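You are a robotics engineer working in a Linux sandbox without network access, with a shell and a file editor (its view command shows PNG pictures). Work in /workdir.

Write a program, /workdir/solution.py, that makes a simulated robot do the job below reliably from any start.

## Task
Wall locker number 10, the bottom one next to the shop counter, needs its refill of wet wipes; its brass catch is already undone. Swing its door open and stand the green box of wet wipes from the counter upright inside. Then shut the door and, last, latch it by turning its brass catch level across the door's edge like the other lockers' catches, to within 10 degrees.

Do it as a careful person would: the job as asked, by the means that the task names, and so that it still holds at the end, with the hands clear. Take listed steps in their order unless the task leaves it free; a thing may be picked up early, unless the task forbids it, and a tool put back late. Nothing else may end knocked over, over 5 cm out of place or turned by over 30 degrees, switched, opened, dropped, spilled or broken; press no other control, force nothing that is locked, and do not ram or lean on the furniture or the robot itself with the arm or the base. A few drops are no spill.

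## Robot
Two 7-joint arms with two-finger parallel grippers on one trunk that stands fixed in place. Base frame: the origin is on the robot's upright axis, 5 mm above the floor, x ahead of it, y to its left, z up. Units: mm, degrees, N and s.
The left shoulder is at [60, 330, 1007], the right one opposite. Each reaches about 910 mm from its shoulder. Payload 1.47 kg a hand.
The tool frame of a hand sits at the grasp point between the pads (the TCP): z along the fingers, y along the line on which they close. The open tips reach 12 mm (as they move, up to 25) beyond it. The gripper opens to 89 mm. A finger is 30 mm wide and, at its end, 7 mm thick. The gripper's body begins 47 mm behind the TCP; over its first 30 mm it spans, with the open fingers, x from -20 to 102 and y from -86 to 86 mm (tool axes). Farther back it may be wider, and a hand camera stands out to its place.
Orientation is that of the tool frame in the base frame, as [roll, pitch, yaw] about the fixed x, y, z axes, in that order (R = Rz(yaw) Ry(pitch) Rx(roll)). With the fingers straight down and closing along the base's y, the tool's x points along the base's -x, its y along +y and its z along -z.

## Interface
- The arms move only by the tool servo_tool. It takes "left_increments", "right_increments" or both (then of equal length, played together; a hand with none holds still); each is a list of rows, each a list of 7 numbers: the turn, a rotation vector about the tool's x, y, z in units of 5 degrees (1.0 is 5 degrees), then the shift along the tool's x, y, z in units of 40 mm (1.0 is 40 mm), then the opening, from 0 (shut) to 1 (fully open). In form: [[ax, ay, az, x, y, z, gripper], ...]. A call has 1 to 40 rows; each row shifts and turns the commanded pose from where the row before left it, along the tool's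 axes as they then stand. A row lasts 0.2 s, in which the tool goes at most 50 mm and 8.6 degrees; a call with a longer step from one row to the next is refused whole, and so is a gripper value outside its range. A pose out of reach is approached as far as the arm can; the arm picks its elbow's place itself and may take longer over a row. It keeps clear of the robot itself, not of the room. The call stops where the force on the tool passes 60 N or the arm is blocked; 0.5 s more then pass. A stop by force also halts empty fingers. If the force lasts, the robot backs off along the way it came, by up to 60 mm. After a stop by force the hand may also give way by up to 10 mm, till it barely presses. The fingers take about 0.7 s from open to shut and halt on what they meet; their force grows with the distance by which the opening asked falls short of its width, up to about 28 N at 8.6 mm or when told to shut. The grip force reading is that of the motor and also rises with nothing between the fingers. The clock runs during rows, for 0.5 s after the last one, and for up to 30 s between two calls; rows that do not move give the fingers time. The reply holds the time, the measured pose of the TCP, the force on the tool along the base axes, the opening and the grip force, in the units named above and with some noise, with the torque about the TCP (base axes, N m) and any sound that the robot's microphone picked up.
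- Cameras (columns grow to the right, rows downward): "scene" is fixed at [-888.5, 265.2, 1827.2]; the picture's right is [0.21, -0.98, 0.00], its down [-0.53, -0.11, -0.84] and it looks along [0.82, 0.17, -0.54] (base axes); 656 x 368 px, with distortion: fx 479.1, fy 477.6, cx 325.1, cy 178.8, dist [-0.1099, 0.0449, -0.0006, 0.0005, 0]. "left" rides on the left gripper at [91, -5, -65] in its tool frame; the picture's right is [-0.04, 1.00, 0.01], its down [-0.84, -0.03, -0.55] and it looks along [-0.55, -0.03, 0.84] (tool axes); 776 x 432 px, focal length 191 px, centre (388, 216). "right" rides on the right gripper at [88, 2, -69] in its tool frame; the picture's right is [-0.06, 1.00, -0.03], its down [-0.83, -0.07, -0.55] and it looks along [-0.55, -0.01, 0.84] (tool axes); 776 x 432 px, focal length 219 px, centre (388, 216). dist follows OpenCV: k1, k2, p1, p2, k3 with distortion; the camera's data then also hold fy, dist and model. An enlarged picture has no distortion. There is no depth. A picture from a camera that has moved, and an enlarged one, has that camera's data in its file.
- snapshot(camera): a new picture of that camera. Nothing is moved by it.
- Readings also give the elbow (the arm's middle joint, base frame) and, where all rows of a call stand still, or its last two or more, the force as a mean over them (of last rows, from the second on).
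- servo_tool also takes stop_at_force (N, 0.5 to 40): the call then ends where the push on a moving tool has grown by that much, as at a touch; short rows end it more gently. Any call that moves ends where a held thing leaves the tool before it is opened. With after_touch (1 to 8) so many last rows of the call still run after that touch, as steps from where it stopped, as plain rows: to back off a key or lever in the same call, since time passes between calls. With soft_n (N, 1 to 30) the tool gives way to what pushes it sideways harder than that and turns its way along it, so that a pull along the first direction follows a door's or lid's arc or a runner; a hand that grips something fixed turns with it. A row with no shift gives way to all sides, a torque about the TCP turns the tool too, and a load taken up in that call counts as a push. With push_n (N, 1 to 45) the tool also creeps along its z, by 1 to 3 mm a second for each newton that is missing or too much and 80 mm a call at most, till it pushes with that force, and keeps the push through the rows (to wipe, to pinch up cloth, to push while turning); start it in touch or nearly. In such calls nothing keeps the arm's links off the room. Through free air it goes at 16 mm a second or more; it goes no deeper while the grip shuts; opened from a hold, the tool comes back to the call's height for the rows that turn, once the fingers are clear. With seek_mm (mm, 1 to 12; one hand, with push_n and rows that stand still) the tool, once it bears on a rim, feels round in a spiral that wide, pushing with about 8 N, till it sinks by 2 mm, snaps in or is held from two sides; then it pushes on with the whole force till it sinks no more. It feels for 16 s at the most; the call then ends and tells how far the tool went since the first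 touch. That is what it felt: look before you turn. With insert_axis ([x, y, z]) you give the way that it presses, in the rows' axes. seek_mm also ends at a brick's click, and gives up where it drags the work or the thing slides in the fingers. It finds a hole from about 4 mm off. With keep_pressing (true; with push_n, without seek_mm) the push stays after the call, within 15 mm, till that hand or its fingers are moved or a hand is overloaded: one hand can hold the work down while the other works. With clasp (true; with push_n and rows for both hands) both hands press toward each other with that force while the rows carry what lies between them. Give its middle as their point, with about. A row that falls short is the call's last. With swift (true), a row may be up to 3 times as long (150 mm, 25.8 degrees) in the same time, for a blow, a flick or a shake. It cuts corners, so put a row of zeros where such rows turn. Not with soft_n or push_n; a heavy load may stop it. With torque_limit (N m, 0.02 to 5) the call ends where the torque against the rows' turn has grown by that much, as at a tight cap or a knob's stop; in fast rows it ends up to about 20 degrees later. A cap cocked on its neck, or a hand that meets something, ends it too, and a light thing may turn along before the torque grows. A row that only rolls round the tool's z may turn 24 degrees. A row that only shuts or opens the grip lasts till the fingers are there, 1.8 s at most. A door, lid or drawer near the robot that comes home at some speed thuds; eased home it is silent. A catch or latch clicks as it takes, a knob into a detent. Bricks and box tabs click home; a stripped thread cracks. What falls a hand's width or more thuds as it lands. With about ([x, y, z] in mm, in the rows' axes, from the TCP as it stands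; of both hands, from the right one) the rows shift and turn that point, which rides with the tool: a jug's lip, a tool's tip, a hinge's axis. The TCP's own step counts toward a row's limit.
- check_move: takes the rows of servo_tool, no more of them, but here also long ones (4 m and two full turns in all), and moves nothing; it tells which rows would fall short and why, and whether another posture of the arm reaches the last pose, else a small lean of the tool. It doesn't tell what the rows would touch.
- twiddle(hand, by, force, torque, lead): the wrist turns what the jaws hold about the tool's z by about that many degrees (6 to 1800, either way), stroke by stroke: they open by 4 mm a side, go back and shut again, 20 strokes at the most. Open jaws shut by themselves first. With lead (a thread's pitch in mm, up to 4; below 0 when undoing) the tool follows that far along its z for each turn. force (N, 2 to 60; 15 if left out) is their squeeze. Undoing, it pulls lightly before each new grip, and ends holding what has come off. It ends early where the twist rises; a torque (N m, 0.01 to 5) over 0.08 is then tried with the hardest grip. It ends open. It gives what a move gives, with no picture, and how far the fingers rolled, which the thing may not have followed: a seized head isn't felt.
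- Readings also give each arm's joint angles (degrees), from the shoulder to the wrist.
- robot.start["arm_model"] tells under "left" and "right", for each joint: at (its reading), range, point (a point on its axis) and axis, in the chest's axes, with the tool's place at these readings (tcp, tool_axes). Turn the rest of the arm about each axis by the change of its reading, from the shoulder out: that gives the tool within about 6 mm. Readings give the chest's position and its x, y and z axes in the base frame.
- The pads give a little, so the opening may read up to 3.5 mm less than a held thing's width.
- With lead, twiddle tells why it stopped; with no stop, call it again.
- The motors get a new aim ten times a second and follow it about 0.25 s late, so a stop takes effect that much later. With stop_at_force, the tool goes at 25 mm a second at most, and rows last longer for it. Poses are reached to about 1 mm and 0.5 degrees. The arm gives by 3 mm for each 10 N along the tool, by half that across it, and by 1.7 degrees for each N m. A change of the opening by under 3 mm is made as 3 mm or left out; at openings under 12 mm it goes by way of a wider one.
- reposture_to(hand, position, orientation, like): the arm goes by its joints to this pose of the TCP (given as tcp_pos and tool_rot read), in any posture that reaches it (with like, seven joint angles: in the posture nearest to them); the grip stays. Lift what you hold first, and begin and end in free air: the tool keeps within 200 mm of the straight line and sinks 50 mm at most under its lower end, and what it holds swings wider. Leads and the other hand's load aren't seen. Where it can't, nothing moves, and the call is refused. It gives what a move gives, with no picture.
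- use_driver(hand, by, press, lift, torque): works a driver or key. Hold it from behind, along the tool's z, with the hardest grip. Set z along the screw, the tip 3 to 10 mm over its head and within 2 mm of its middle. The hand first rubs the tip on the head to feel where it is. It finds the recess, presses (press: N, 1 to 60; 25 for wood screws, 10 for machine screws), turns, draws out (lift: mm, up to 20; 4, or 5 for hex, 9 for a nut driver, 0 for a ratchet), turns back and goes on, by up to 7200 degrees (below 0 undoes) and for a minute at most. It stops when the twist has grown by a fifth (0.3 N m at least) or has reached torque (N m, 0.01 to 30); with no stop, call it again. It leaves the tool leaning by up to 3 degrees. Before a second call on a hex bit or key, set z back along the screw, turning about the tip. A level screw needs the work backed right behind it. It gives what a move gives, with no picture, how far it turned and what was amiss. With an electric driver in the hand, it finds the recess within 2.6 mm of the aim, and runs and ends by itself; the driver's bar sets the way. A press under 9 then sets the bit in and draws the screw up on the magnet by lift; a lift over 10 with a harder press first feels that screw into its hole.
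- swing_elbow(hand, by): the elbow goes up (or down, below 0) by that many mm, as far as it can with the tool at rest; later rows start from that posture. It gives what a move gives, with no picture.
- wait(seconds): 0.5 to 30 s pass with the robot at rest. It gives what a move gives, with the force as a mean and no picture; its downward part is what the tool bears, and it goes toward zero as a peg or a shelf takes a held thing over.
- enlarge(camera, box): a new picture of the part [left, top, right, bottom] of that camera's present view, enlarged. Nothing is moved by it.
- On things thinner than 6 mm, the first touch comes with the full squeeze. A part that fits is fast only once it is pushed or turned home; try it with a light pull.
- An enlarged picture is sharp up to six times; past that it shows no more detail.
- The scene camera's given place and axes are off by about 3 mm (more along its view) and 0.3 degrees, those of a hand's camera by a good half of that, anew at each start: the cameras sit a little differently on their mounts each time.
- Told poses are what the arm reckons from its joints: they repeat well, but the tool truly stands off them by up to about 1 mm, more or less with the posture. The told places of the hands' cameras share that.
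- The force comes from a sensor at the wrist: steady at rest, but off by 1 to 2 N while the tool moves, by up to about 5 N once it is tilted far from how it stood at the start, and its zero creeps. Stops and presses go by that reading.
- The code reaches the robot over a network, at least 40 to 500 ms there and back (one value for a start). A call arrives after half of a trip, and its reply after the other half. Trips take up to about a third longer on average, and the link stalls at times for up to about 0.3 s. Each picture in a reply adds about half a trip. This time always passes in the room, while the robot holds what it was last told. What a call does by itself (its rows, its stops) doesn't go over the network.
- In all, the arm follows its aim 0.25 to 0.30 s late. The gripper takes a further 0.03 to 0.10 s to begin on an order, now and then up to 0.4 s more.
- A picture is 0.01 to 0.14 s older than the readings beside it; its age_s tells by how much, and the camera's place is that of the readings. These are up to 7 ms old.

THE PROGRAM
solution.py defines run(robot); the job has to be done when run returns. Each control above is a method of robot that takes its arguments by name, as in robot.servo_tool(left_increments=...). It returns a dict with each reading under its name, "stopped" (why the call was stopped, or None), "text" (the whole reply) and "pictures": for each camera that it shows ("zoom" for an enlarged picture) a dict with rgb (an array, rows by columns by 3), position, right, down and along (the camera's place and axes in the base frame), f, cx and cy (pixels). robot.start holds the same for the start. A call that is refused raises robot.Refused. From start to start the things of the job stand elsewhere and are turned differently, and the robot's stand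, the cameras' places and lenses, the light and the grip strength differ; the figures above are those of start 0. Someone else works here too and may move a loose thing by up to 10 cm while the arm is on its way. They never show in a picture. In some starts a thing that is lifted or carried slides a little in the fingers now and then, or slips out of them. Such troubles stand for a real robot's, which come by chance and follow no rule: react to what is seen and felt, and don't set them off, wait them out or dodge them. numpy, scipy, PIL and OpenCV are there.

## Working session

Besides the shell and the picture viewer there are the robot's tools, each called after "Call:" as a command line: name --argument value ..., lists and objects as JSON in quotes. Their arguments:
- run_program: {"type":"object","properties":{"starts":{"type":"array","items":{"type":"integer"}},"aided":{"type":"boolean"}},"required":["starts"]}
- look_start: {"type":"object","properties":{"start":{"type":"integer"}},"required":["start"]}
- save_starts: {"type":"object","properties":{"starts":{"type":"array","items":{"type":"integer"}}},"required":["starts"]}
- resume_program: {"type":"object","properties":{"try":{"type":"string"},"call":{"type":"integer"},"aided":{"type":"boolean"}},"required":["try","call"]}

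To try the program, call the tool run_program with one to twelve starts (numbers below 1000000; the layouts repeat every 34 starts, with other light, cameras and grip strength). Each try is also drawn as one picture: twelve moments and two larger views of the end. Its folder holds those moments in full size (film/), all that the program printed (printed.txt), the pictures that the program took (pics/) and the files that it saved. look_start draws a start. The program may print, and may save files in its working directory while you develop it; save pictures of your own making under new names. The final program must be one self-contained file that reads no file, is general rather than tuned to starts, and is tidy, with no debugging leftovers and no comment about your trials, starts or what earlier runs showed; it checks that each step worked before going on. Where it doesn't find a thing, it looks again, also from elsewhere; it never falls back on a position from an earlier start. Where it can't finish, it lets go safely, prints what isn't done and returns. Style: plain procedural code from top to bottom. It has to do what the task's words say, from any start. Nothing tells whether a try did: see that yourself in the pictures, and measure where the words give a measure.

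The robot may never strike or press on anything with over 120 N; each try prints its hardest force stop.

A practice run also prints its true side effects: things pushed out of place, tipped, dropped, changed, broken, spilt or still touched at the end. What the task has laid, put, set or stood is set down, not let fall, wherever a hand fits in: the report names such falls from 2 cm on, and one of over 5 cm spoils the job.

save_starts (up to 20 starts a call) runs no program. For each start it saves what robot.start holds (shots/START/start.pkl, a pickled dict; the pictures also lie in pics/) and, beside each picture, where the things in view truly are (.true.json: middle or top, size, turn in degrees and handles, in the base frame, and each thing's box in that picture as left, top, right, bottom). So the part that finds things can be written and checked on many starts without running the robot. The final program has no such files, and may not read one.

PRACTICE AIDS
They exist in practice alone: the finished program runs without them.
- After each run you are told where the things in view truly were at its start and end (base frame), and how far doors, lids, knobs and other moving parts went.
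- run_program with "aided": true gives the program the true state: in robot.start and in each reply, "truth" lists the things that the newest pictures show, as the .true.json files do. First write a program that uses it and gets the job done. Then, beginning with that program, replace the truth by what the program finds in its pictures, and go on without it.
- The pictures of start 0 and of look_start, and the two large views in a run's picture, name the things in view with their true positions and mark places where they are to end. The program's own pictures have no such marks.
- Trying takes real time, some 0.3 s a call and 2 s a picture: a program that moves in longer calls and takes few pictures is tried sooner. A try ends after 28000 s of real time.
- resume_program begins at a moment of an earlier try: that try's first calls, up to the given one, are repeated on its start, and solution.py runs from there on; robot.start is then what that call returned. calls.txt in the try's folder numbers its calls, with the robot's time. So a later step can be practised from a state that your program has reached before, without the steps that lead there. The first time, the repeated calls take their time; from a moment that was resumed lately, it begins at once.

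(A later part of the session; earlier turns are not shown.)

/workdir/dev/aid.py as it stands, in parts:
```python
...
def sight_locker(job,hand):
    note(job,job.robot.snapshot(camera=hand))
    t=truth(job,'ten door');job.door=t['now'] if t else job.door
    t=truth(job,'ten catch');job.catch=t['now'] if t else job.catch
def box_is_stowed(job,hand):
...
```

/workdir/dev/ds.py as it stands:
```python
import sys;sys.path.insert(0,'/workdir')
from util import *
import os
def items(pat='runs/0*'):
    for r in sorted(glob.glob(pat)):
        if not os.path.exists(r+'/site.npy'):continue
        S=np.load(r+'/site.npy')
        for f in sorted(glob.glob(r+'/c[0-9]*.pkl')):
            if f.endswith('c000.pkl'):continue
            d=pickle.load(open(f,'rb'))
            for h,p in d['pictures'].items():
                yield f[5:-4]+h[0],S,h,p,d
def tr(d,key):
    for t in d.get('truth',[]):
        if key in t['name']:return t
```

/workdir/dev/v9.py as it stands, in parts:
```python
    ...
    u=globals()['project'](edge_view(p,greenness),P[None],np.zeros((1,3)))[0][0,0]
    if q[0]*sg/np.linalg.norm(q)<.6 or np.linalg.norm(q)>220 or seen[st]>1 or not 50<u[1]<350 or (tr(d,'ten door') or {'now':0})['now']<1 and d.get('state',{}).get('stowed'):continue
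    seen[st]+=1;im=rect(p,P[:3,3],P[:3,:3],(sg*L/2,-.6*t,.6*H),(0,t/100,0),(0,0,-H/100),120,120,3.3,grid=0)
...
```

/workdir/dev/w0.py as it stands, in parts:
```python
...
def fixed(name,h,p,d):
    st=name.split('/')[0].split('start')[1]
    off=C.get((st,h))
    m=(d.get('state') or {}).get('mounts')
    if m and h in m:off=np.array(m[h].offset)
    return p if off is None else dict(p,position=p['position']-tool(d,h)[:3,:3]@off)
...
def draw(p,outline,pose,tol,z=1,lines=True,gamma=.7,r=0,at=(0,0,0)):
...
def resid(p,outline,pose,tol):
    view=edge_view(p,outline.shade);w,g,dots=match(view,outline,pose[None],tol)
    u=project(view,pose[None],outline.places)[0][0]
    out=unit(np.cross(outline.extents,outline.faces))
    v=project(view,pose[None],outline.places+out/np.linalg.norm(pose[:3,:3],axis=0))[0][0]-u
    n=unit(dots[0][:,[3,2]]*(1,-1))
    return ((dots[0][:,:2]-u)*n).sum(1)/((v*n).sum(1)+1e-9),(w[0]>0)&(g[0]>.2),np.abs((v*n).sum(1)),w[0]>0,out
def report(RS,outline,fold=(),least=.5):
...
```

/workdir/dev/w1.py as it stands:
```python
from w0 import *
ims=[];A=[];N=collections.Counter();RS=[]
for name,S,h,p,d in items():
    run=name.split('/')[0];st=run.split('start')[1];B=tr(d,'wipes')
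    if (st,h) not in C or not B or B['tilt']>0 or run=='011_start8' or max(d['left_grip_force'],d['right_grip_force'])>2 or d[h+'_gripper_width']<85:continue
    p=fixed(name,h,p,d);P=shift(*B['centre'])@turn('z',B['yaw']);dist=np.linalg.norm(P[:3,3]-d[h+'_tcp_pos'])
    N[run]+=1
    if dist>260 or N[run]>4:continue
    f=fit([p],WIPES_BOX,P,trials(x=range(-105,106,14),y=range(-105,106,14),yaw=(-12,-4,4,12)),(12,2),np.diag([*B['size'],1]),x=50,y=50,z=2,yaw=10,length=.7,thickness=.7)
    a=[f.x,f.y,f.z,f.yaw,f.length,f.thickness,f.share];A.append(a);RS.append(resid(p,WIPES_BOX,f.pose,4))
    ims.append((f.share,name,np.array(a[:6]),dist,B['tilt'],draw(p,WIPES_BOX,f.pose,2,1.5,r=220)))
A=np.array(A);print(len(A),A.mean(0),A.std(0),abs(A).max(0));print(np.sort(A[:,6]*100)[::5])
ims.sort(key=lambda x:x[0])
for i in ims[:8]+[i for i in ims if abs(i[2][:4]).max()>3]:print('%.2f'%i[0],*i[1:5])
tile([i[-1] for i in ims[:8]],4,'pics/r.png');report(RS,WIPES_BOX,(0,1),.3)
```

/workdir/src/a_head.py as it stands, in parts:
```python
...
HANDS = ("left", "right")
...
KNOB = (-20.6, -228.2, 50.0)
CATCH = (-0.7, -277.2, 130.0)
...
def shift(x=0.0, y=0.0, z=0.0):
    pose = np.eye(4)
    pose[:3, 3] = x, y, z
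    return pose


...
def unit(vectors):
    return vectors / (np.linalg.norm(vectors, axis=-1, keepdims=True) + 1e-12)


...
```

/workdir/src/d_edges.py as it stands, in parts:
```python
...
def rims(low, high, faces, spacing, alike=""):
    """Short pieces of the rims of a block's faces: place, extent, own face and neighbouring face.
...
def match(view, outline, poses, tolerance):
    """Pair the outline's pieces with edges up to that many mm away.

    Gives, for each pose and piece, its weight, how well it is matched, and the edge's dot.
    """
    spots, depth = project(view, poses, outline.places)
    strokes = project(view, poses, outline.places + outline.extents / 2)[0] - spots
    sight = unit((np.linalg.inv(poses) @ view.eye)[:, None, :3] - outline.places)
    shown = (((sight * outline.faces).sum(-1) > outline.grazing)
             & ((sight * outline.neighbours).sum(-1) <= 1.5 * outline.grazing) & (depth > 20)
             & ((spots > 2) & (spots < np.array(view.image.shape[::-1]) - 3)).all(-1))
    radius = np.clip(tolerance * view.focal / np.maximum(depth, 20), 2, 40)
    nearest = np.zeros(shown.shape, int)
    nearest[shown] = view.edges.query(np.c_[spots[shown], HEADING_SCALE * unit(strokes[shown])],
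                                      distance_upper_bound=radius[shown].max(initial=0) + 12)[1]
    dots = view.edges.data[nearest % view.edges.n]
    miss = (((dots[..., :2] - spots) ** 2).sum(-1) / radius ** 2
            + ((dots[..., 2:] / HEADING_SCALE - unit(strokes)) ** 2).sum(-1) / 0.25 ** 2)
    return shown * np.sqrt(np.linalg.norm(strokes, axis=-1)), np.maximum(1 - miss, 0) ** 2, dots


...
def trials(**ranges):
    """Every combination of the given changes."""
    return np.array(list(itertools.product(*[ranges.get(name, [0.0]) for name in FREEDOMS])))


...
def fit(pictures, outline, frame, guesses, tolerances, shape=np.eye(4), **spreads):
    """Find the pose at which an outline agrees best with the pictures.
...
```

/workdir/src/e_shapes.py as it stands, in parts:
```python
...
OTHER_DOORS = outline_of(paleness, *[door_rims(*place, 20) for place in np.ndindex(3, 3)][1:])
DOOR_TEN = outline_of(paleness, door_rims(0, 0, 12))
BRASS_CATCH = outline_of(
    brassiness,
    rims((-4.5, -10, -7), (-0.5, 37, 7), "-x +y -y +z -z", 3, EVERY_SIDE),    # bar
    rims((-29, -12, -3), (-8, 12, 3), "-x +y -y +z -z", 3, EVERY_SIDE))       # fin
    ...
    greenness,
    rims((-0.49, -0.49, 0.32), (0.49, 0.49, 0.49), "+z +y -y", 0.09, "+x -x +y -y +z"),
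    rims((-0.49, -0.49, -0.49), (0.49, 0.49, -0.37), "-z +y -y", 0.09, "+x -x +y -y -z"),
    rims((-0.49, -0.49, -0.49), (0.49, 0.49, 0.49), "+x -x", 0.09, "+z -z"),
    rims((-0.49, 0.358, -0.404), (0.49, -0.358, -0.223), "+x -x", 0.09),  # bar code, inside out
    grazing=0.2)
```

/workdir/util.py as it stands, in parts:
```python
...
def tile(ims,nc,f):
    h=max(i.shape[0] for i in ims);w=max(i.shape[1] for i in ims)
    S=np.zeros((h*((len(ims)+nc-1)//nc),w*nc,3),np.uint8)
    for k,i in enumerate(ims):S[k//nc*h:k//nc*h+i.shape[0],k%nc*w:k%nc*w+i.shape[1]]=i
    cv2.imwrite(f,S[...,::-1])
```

View /workdir/pics/r.png

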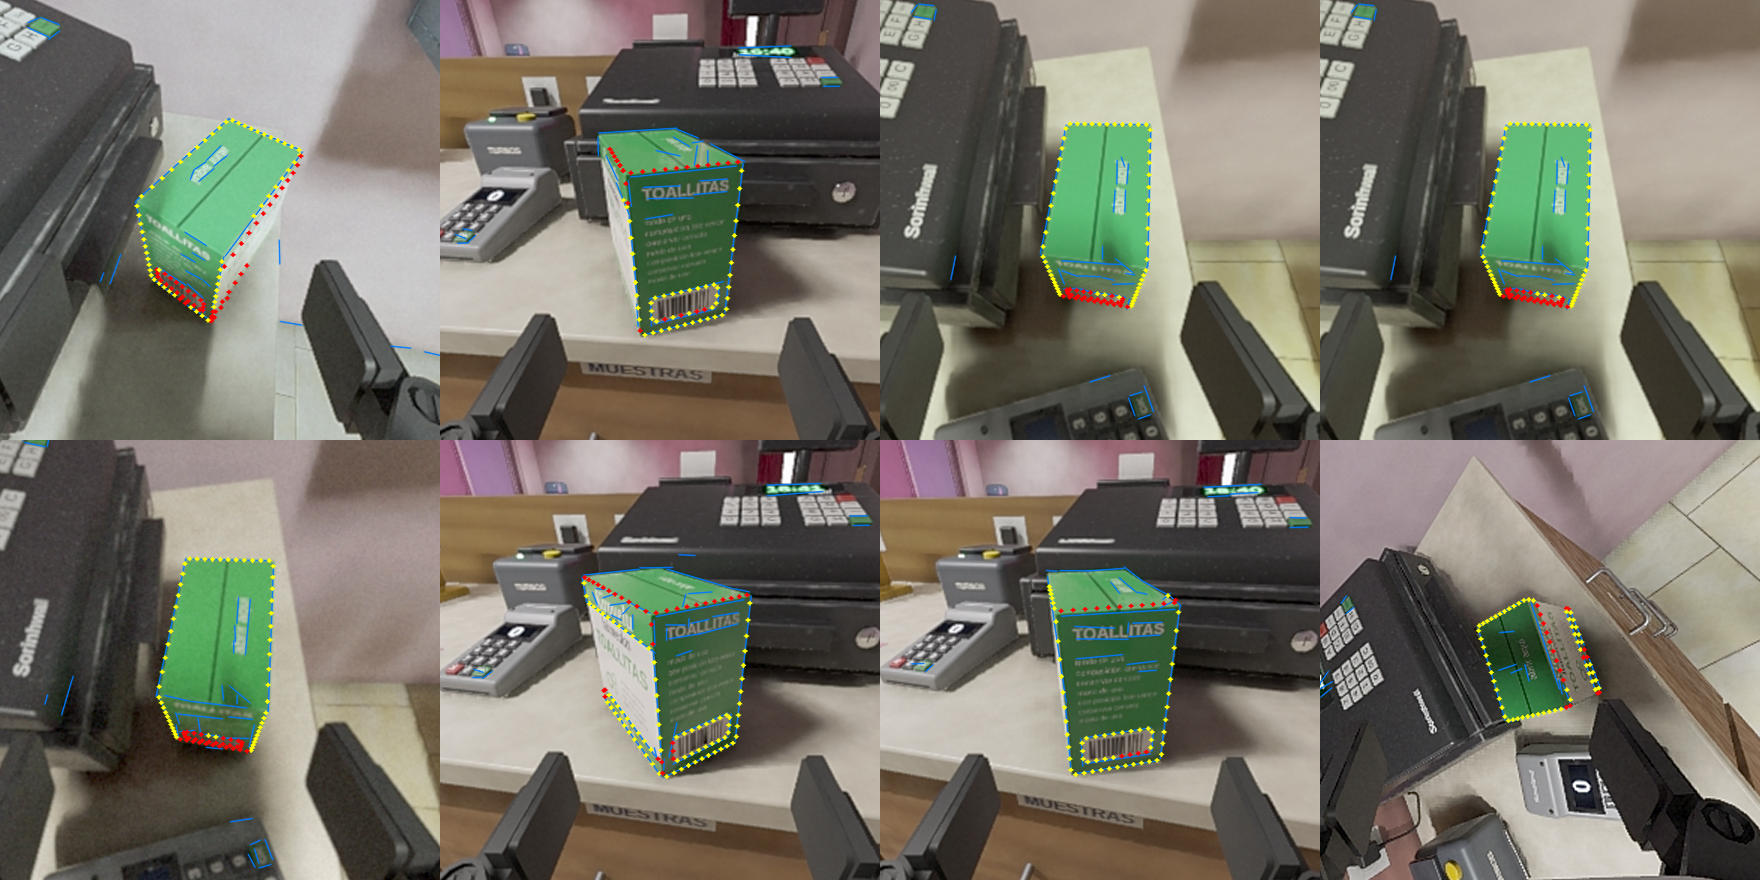

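```bash
cd /workdir && python - <<'EOF'
import re
s=open('src/e_shapes.py').read()
s=s.replace('rims((-0.49, -0.49, 0.32), (0.49, 0.49, 0.49)','rims((-0.49, -0.49, 0.33), (0.49, 0.49, 0.5)').replace('rims((-0.49, -0.49, -0.49), (0.49, 0.49, -0.37)','rims((-0.49, -0.49, -0.48), (0.49, 0.49, -0.36)').replace('rims((-0.49, -0.49, -0.49), (0.49, 0.49, 0.49)','rims((-0.49, -0.49, -0.48), (0.49, 0.49, 0.5)').replace('(-0.49, 0.358, -0.404), (0.49, -0.358, -0.223)','(-0.49, 0.364, -0.4), (0.49, -0.364, -0.208)').replace('grazing=0.2','grazing=0.16')
open('src/e_shapes.py','w').write(s)
s=open('src/d_edges.py').read()
s=s.replace('''    sight = unit((np.linalg.inv(poses) @ view.eye)[:, None, :3] - outline.places)
''','''    sight = unit(((np.linalg.inv(poses) @ view.eye)[:, None, :3] - outline.places)
                 * np.linalg.norm(poses[:, :3, :3], axis=1, keepdims=True))
''')
open('src/d_edges.py','w').write(s)
EOF
python dev/w1.py | head -12; cat > dev/w2.py <<'EOF'
from w0 import *
np.set_printoptions(precision=2)
ims=[];A=[];N=collections.Counter();RS=[]
for name,S,h,p,d in items():
    run=name.split('/')[0];st=run.split('start')[1];D=tr(d,'ten door');K=tr(d,'ten catch')
    if h not in HANDS or not D or d[h+'_gripper_width']>55:continue
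    N[run]+=1
    if N[run]>14:continue
    p=fixed(name,h,p,d);c=shift(*KNOB)
    s=fit([p],OTHER_DOORS,S@c,trials(x=(-6,0,6),y=(-6,0,6),z=(-6,0,6)),(5,2),np.linalg.inv(c),x=3,y=3,z=3,yaw=.15)
    S2=s.pose if s.score>60 else S
    g=fit([p],DOOR_TEN,S2,trials(yaw=np.arange(-92,3,1.5)),(6,3),yaw=90,x=1,y=1,z=1)
    k=fit([p],BRASS_CATCH,S2@shift(*CATCH),trials(roll=range(-10,101,5)),(3,1.5),roll=90,x=1,y=1,z=1)
    print(name,'site',np.array([s.x,s.y,s.z,s.yaw]),'%.2f %.0f | door %.1f err %.2f %.2f %.0f | catch %s err %.1f %.2f'%(s.share,s.score,D['now'],-g.yaw-D['now'],g.share,g.score,K and K['now'],k.roll-(K['now'] if K else 90),k.share),np.array([k.x,k.y,k.z]))
    if k.share>.3:
        RS.append(resid(p,BRASS_CATCH,k.pose,3));ims.append(draw(p,BRASS_CATCH,k.pose,1.5,4,r=220));A.append([k.x,k.y,k.z])
tile(ims[::len(ims)//12][:12],4,'pics/r.png');report(RS,BRASS_CATCH,(2,),.5);print(np.mean(A,0))
EOF
python dev/w2.py
```

```text
61 [-0.4  0.4  0.6 -0.2  0.2 -0.   0.8] [1.4 1.  0.7 0.5 0.3 0.4 0.1] [4.5 3.5 2.2 2.7 1.1 1.1 0.9]
[55.  60.5 70.2 71.4 74.7 76.1 79.6 81.9 83.3 84.5 86.1 87.5 90.5]
0.55 015_start12/c014l [ 1.1  2.1  0.6 -0.  -0.2  0.3] 102.24563560367747 0
0.58 015_start12/c012l [ 2.4  3.3  1.6 -0.3  0.   0.4] 164.1144113111338 0
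0.58 013_start42/c008r [-0.7  0.9  0.7 -0.2 -0.3  0.5] 186.35847176879298 0
0.59 012_start8/c011r [-0.7 -0.5  1.5 -0.2 -0.2  0.6] 186.28263472476445 0
0.59 013_start8/c011r [-0.8 -0.5  1.5 -0.2 -0.2  0.6] 186.28263472476445 0
0.61 006_start4/c053l [-0.7 -1.1  1.  -0.6  0.3  0.1] 240.69734107380575 0
0.65 013_start8/c017r [-0.9  0.2  1.3 -0.2 -0.1  0.5] 183.7128465840101 0
0.65 015_start6/c008r [ 0.6  1.2  1.5  0.   0.6 -0.4] 100.95186972017893 0
0.58 015_start12/c012l [ 2.4  3.3  1.6 -0.3  0.   0.4] 164.1144113111338 0
0.70 015_start8/c111r [ 0.9 -3.1 -0.6 -2.7  1.1 -1.1] 144.0428755614105 0
006_start4/c012l site [-0.21  0.22  0.61 -0.09] 0.61 251 | door 0.0 err -0.03 0.87 88 | catch 90.0 err 1.4 0.33 [-0.65 -0.35  0.25]
006_start4/c015l site [-0.22  0.84  0.08 -0.13] 0.50 176 | door 0.0 err -0.05 0.78 74 | catch 90.0 err 6.7 0.25 [-0.36 -0.35 -0.04]
006_start4/c030l site [-0.36  0.23  0.8   0.01] 0.08 -69 | door 86.0 err -0.08 0.48 46 | catch 90.0 err -90.0 0.00 [0. 0. 0.]
006_start4/c078l site [ 1.33  0.04 -0.47 -0.14] 0.79 185 | door 0.0 err 0.19 0.84 137 | catch 90.0 err -0.1 0.37 [ 0.16 -0.13 -0.42]
006_start4/c082l site [ 0.8   0.18  0.52 -0.12] 0.75 132 | door 0.0 err 0.16 0.77 114 | catch 90.0 err -0.0 0.52 [ 0.23 -0.27 -0.57]
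006_start4/c092l site [ 0.16 -0.29  1.33 -0.12] 0.50 205 | door 0.0 err -0.08 0.88 87 | catch 0.3 err -0.3 0.50 [ 0.19 -0.18 -0.25]
011_start3/c043l site [ 3.91  2.38 -2.21 -0.24] 0.40 76 | door 0.0 err 2.94 0.68 112 | catch 90.0 err -90.0 0.00 [0. 0. 0.]
011_start3/c050l site [0. 0. 0. 0.] 0.00 -113 | door 83.3 err 2.05 0.50 73 | catch 90.0 err -90.0 0.00 [0. 0. 0.]
011_start3/c097l site [0. 0. 0. 0.] 0.00 -113 | door 83.3 err 2.09 0.49 69 | catch 90.0 err -90.0 0.00 [0. 0. 0.]
011_start3/c105l site [ 1.8   2.94 -1.64  0.06] 0.39 67 | door 0.0 err -0.02 0.68 113 | catch 90.0 err -90.0 0.00 [0. 0. 0.]
011_start3/c112l site [0.35 1.91 0.21 0.22] 0.53 77 | door 0.0 err 0.08 0.72 112 | catch 90.0 err 0.1 0.28 [-0.31 -1.   -1.03]
011_start3/c118l site [-0.45  0.44  1.14  0.24] 0.33 89 | door 0.0 err -0.12 0.83 76 | catch 0.0 err -0.7 0.37 [0.5  0.79 0.13]
015_start5/c033l site [0.04 0.84 0.24 0.12] 0.67 300 | door 0.0 err 0.01 0.88 96 | catch 90.0 err 0.9 0.26 [-0.71 -0.36  0.41]
015_start5/c040l site [1.22 0.61 2.61 0.09] 0.22 12 | door 85.2 err 0.19 0.39 33 | catch 90.0 err -90.0 0.00 [0. 0. 0.]
015_start5/c072l site [1.34 1.04 2.15 0.11] 0.22 13 | door 85.2 err 0.16 0.44 39 | catch 90.0 err -90.0 0.00 [0. 0. 0.]
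015_start5/c080l site [0.28 0.94 0.31 0.09] 0.62 262 | door 0.0 err 0.03 0.87 94 | catch 90.0 err 3.0 0.26 [-0.49 -0.31  0.23]
015_start5/c085l site [ 1.4   0.12  0.17 -0.16] 0.76 201 | door 0.0 err -0.04 0.84 136 | catch 90.0 err 0.4 0.33 [ 0.2   0.02 -0.1 ]
015_start5/c091l site [0.37 0.93 0.74 0.06] 0.52 233 | door 0.0 err -0.04 0.91 90 | catch 89.8 err 1.4 0.27 [-0.35 -1.06  0.04]
015_start5/c094l site [ 1.47  0.73  0.11 -0.12] 0.73 193 | door 0.0 err -0.16 0.85 137 | catch 89.8 err 0.4 0.32 [ 0.23 -0.15 -0.04]
015_start5/c100l site [0.17 0.94 0.88 0.07] 0.50 221 | door 0.0 err -0.10 0.91 93 | catch 89.6 err 0.9 0.29 [-0.38 -1.11  0.02]
015_start5/c103l site [ 1.36  0.41  0.12 -0.11] 0.77 207 | door 0.0 err 0.07 0.83 132 | catch 89.6 err 1.1 0.30 [0.17 0.29 0.03]
015_start5/c109l site [0.27 0.75 0.72 0.07] 0.53 239 | door 0.0 err -0.05 0.91 93 | catch 89.4 err 1.5 0.26 [-0.31 -1.    0.13]
015_start5/c112l site [ 1.63  0.9  -0.23 -0.13] 0.78 210 | door 0.0 err 0.27 0.81 129 | catch 89.4 err 0.4 0.30 [ 0.05  0.07 -0.56]
015_start5/c118l site [0.37 0.85 0.96 0.05] 0.52 239 | door 0.0 err -0.08 0.91 94 | catch 89.2 err 1.7 0.26 [-0.34 -1.05  0.08]
015_start5/c121l site [ 1.53  0.43  0.6  -0.12] 0.69 181 | door 0.0 err -0.03 0.82 130 | catch 89.2 err 0.7 0.32 [0.11 0.23 0.01]
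015_start5/c127l site [0.39 0.95 0.97 0.06] 0.52 237 | door 0.0 err -0.08 0.91 94 | catch 89.0 err 1.4 0.26 [-0.26 -0.95  0.06]
015_start8/c061r site [ 0.97 -0.6  -0.16 -0.13] 0.60 242 | door 0.0 err 0.03 0.88 94 | catch 90.0 err 1.9 0.27 [-0.67 -0.28  0.49]
015_start8/c068r site [ 0.45 -0.97  0.6   0.02] 0.26 43 | door 84.7 err 0.05 0.50 65 | catch 90.0 err -90.0 0.00 [0. 0. 0.]
015_start8/c119r site [ 0.02 -0.84  1.04  0.04] 0.27 46 | door 84.7 err 0.01 0.59 82 | catch 90.0 err -90.0 0.00 [0. 0. 0.]
015_start8/c127r site [ 0.89 -0.61 -0.06 -0.19] 0.59 234 | door 0.0 err 0.01 0.84 85 | catch 90.0 err 1.3 0.28 [-0.75 -0.32  0.37]
015_start8/c135r site [ 1.07 -0.11  0.4  -0.03] 0.59 306 | door 0.0 err 0.07 0.84 98 | catch 90.0 err -0.2 0.25 [-0.11 -0.68 -0.  ]
015_start8/c141r site [ 1.77  1.12 -1.55  0.04] 0.76 232 | door 0.0 err 0.14 0.69 90 | catch 0.2 err 0.6 0.37 [-0.06  0.25  0.63]
018_start0/c078l site [1.07 0.37 0.96 0.06] 0.80 198 | door 0.0 err -0.06 0.77 91 | catch 90.0 err 1.0 0.22 [-0.31 -1.31 -0.1 ]
018_start0/c085l site [-1.38 -0.72  0.12 -0.  ] 0.01 -65 | door 84.0 err -0.12 0.44 39 | catch 90.0 err -90.0 0.00 [0. 0. 0.]
018_start10/c051r site [ 2.21  3.03 -2.75  0.05] 0.64 72 | door 0.0 err 0.04 0.84 101 | catch 90.0 err 3.1 0.11 [0.02 0.11 0.04]
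018_start10/c058r site [-0.18 -0.06  0.02 -0.  ] 0.00 -70 | door 84.0 err -0.11 0.51 49 | catch 90.0 err -90.0 0.00 [0. 0. 0.]
018_start10/c115r site [ 1.27 -0.   -2.4  -0.01] 0.01 -67 | door 84.0 err -0.06 0.51 50 | catch 90.0 err -90.0 0.00 [0. 0. 0.]
018_start10/c123r site [ 2.22  3.37 -2.46  0.04] 0.65 72 | door -0.0 err 0.02 0.85 101 | catch 90.0 err 1.8 0.11 [-0.14 -0.58  0.  ]
018_start10/c142r site [-1.   -2.65 -3.48 -0.05] 0.65 151 | door -0.0 err 0.21 0.74 110 | catch 90.0 err 1.7 0.27 [-0.27  0.5  -0.41]
018_start10/c150r site [-0.08 -2.32 -1.62 -0.19] 0.54 148 | door -0.0 err 0.13 0.85 90 | catch 79.4 err 1.8 0.27 [-0.38 -0.67  0.13]
018_start10/c162r site [ 0.91  3.3  -1.18  0.3 ] 0.54 263 | door -0.0 err 0.20 0.91 146 | catch 79.4 err 0.2 0.27 [-0.05 -0.09  0.06]
018_start10/c175r site [ 1.97  1.23 -4.6  -0.15] 0.69 196 | door -0.0 err -0.02 0.64 79 | catch 3.5 err 0.7 0.45 [-0.15  0.38  0.28]
018_start12/c113l site [ 0.15 -0.75 -0.56 -0.09] 0.64 275 | door 0.0 err 0.10 0.88 94 | catch 90.0 err 2.6 0.23 [-0.65 -0.21  0.73]
018_start12/c120l site [ 1.14 -2.42 -0.54  0.04] 0.21 7 | door 85.2 err -0.30 0.37 30 | catch 90.0 err -90.0 0.00 [0. 0. 0.]
018_start12/c145l site [ 1.73 -2.14 -0.34  0.06] 0.22 14 | door 85.2 err -0.20 0.47 44 | catch 90.0 err -90.0 0.00 [0. 0. 0.]
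018_start12/c153l site [ 0.23 -1.34 -0.6  -0.1 ] 0.62 261 | door 0.0 err 0.10 0.88 94 | catch 90.0 err 2.3 0.23 [-0.76 -0.34  0.53]
018_start12/c158l site [ 0.83 -0.72 -1.85 -0.02] 0.74 190 | door 0.0 err 0.50 0.84 136 | catch 90.0 err 0.8 0.25 [ 0.05  0.27 -0.37]
018_start12/c169l site [ 0.43 -1.58 -0.05 -0.1 ] 0.55 227 | door 0.0 err 0.15 0.89 93 | catch -0.0 err -0.7 0.41 [ 0.06 -0.59  0.04]
018_start6/c069r site [-0.45 -1.24 -0.89  0.06] 0.68 154 | door 0.0 err -0.09 0.51 65 | catch 90.0 err 0.4 0.36 [-0.15  0.43  0.65]
018_start6/c076r site [-1.38 -1.49 -0.06  0.19] 0.44 169 | door 84.4 err -0.91 0.27 15 | catch 90.0 err -90.0 0.00 [0. 0. 0.]
018_start6/c144r site [-0.12 -0.54  0.13  0.05] 0.21 8 | door 84.4 err 0.04 0.33 22 | catch 90.0 err -90.0 0.00 [0. 0. 0.]
018_start6/c152r site [ 0.11  0.14 -1.22  0.01] 0.59 237 | door 0.0 err -0.07 0.85 88 | catch 90.0 err -0.2 0.28 [-0.49 -0.12  0.61]
018_start6/c166r site [ 0.52 -0.05 -0.87 -0.18] 0.71 266 | door 0.0 err 0.28 0.89 155 | catch 90.0 err 0.5 0.33 [ 0.13 -0.28  0.12]
018_start6/c177r site [-0.63 -0.66  0.36  0.  ] 0.70 222 | door 0.0 err -0.14 0.49 55 | catch 1.8 err 0.4 0.38 [ 0.08  0.13 -0.18]
018_start9/c049l site [-0.61  0.07 -0.49 -0.  ] 0.63 276 | door 0.0 err -0.03 0.85 85 | catch 90.0 err -0.9 0.27 [-0.7  -0.26  0.58]
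018_start9/c056l site [-1.37 -1.35  0.44  0.04] 0.20 4 | door 85.4 err -0.01 0.35 25 | catch 90.0 err -90.0 0.00 [0. 0. 0.]
018_start9/c088l site [-1.01 -1.54  0.23  0.04] 0.21 10 | door 85.4 err -0.04 0.49 45 | catch 90.0 err -90.0 0.00 [0. 0. 0.]
018_start9/c096l site [-0.24  0.02 -0.76 -0.01] 0.60 253 | door 0.0 err -0.01 0.85 87 | catch 90.0 err 1.5 0.27 [-0.49 -0.15  0.51]
018_start9/c101l site [ 0.98  0.9  -0.71  0.02] 0.78 201 | door 0.0 err 0.39 0.82 129 | catch 90.0 err -0.2 0.31 [ 0.05 -0.59 -0.47]
018_start9/c112l site [ 0.34 -1.08 -0.57  0.05] 0.54 246 | door 0.0 err -0.03 0.88 82 | catch -0.0 err 0.1 0.43 [0.23 0.13 0.1 ]
[-1.  0.  0.] -29.0 [0. 0. 1.] 3.0 144 192 [-1.6  -0.72  1.38]
[-1.  0.  0.] -4.5 [ 0. -1.  0.] -10.0 7 55 [-2.31 -1.77 -1.53]
[-1.  0.  0.] -4.5 [0. 0. 1.] 7.0 454 480 [-0.89 -0.48 -0.23]
[-1.  0.  0.] -4.5 [0. 1. 0.] 37.0 28 30 [0.08 0.28 0.57]
[ 0. -1.  0.] -12.0 [0. 0. 1.] 3.0 6 49 [-0.91 -0.76 -0.6 ]
[ 0. -1.  0.] -12.0 [1. 0. 0.] -8.0 2 4 [1.51 1.54 1.56]
[ 0. -1.  0.] -10.0 [0. 0. 1.] 7.0 1 16 [-0.1 -0.1 -0.1]
[0. 0. 1.] 3.0 [0. 1. 0.] 12.0 5 8 [-1.83 -1.46 -1.09]
[0. 0. 1.] 7.0 [1. 0. 0.] -0.5 16 16 [-0.73 -0.58 -0.43]
[0. 1. 0.] 12.0 [0. 0. 1.] 3.0 34 119 [-0.3   0.21  1.85]
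[0. 1. 0.] 37.0 [0. 0. 1.] 7.0 15 44 [-0.68 -0.33 -0.11]
[0. 1. 0.] 37.0 [1. 0. 0.] -0.5 5 5 [-0.31 -0.3  -0.28]
[ 0.07 -0.01 -0.02]
```

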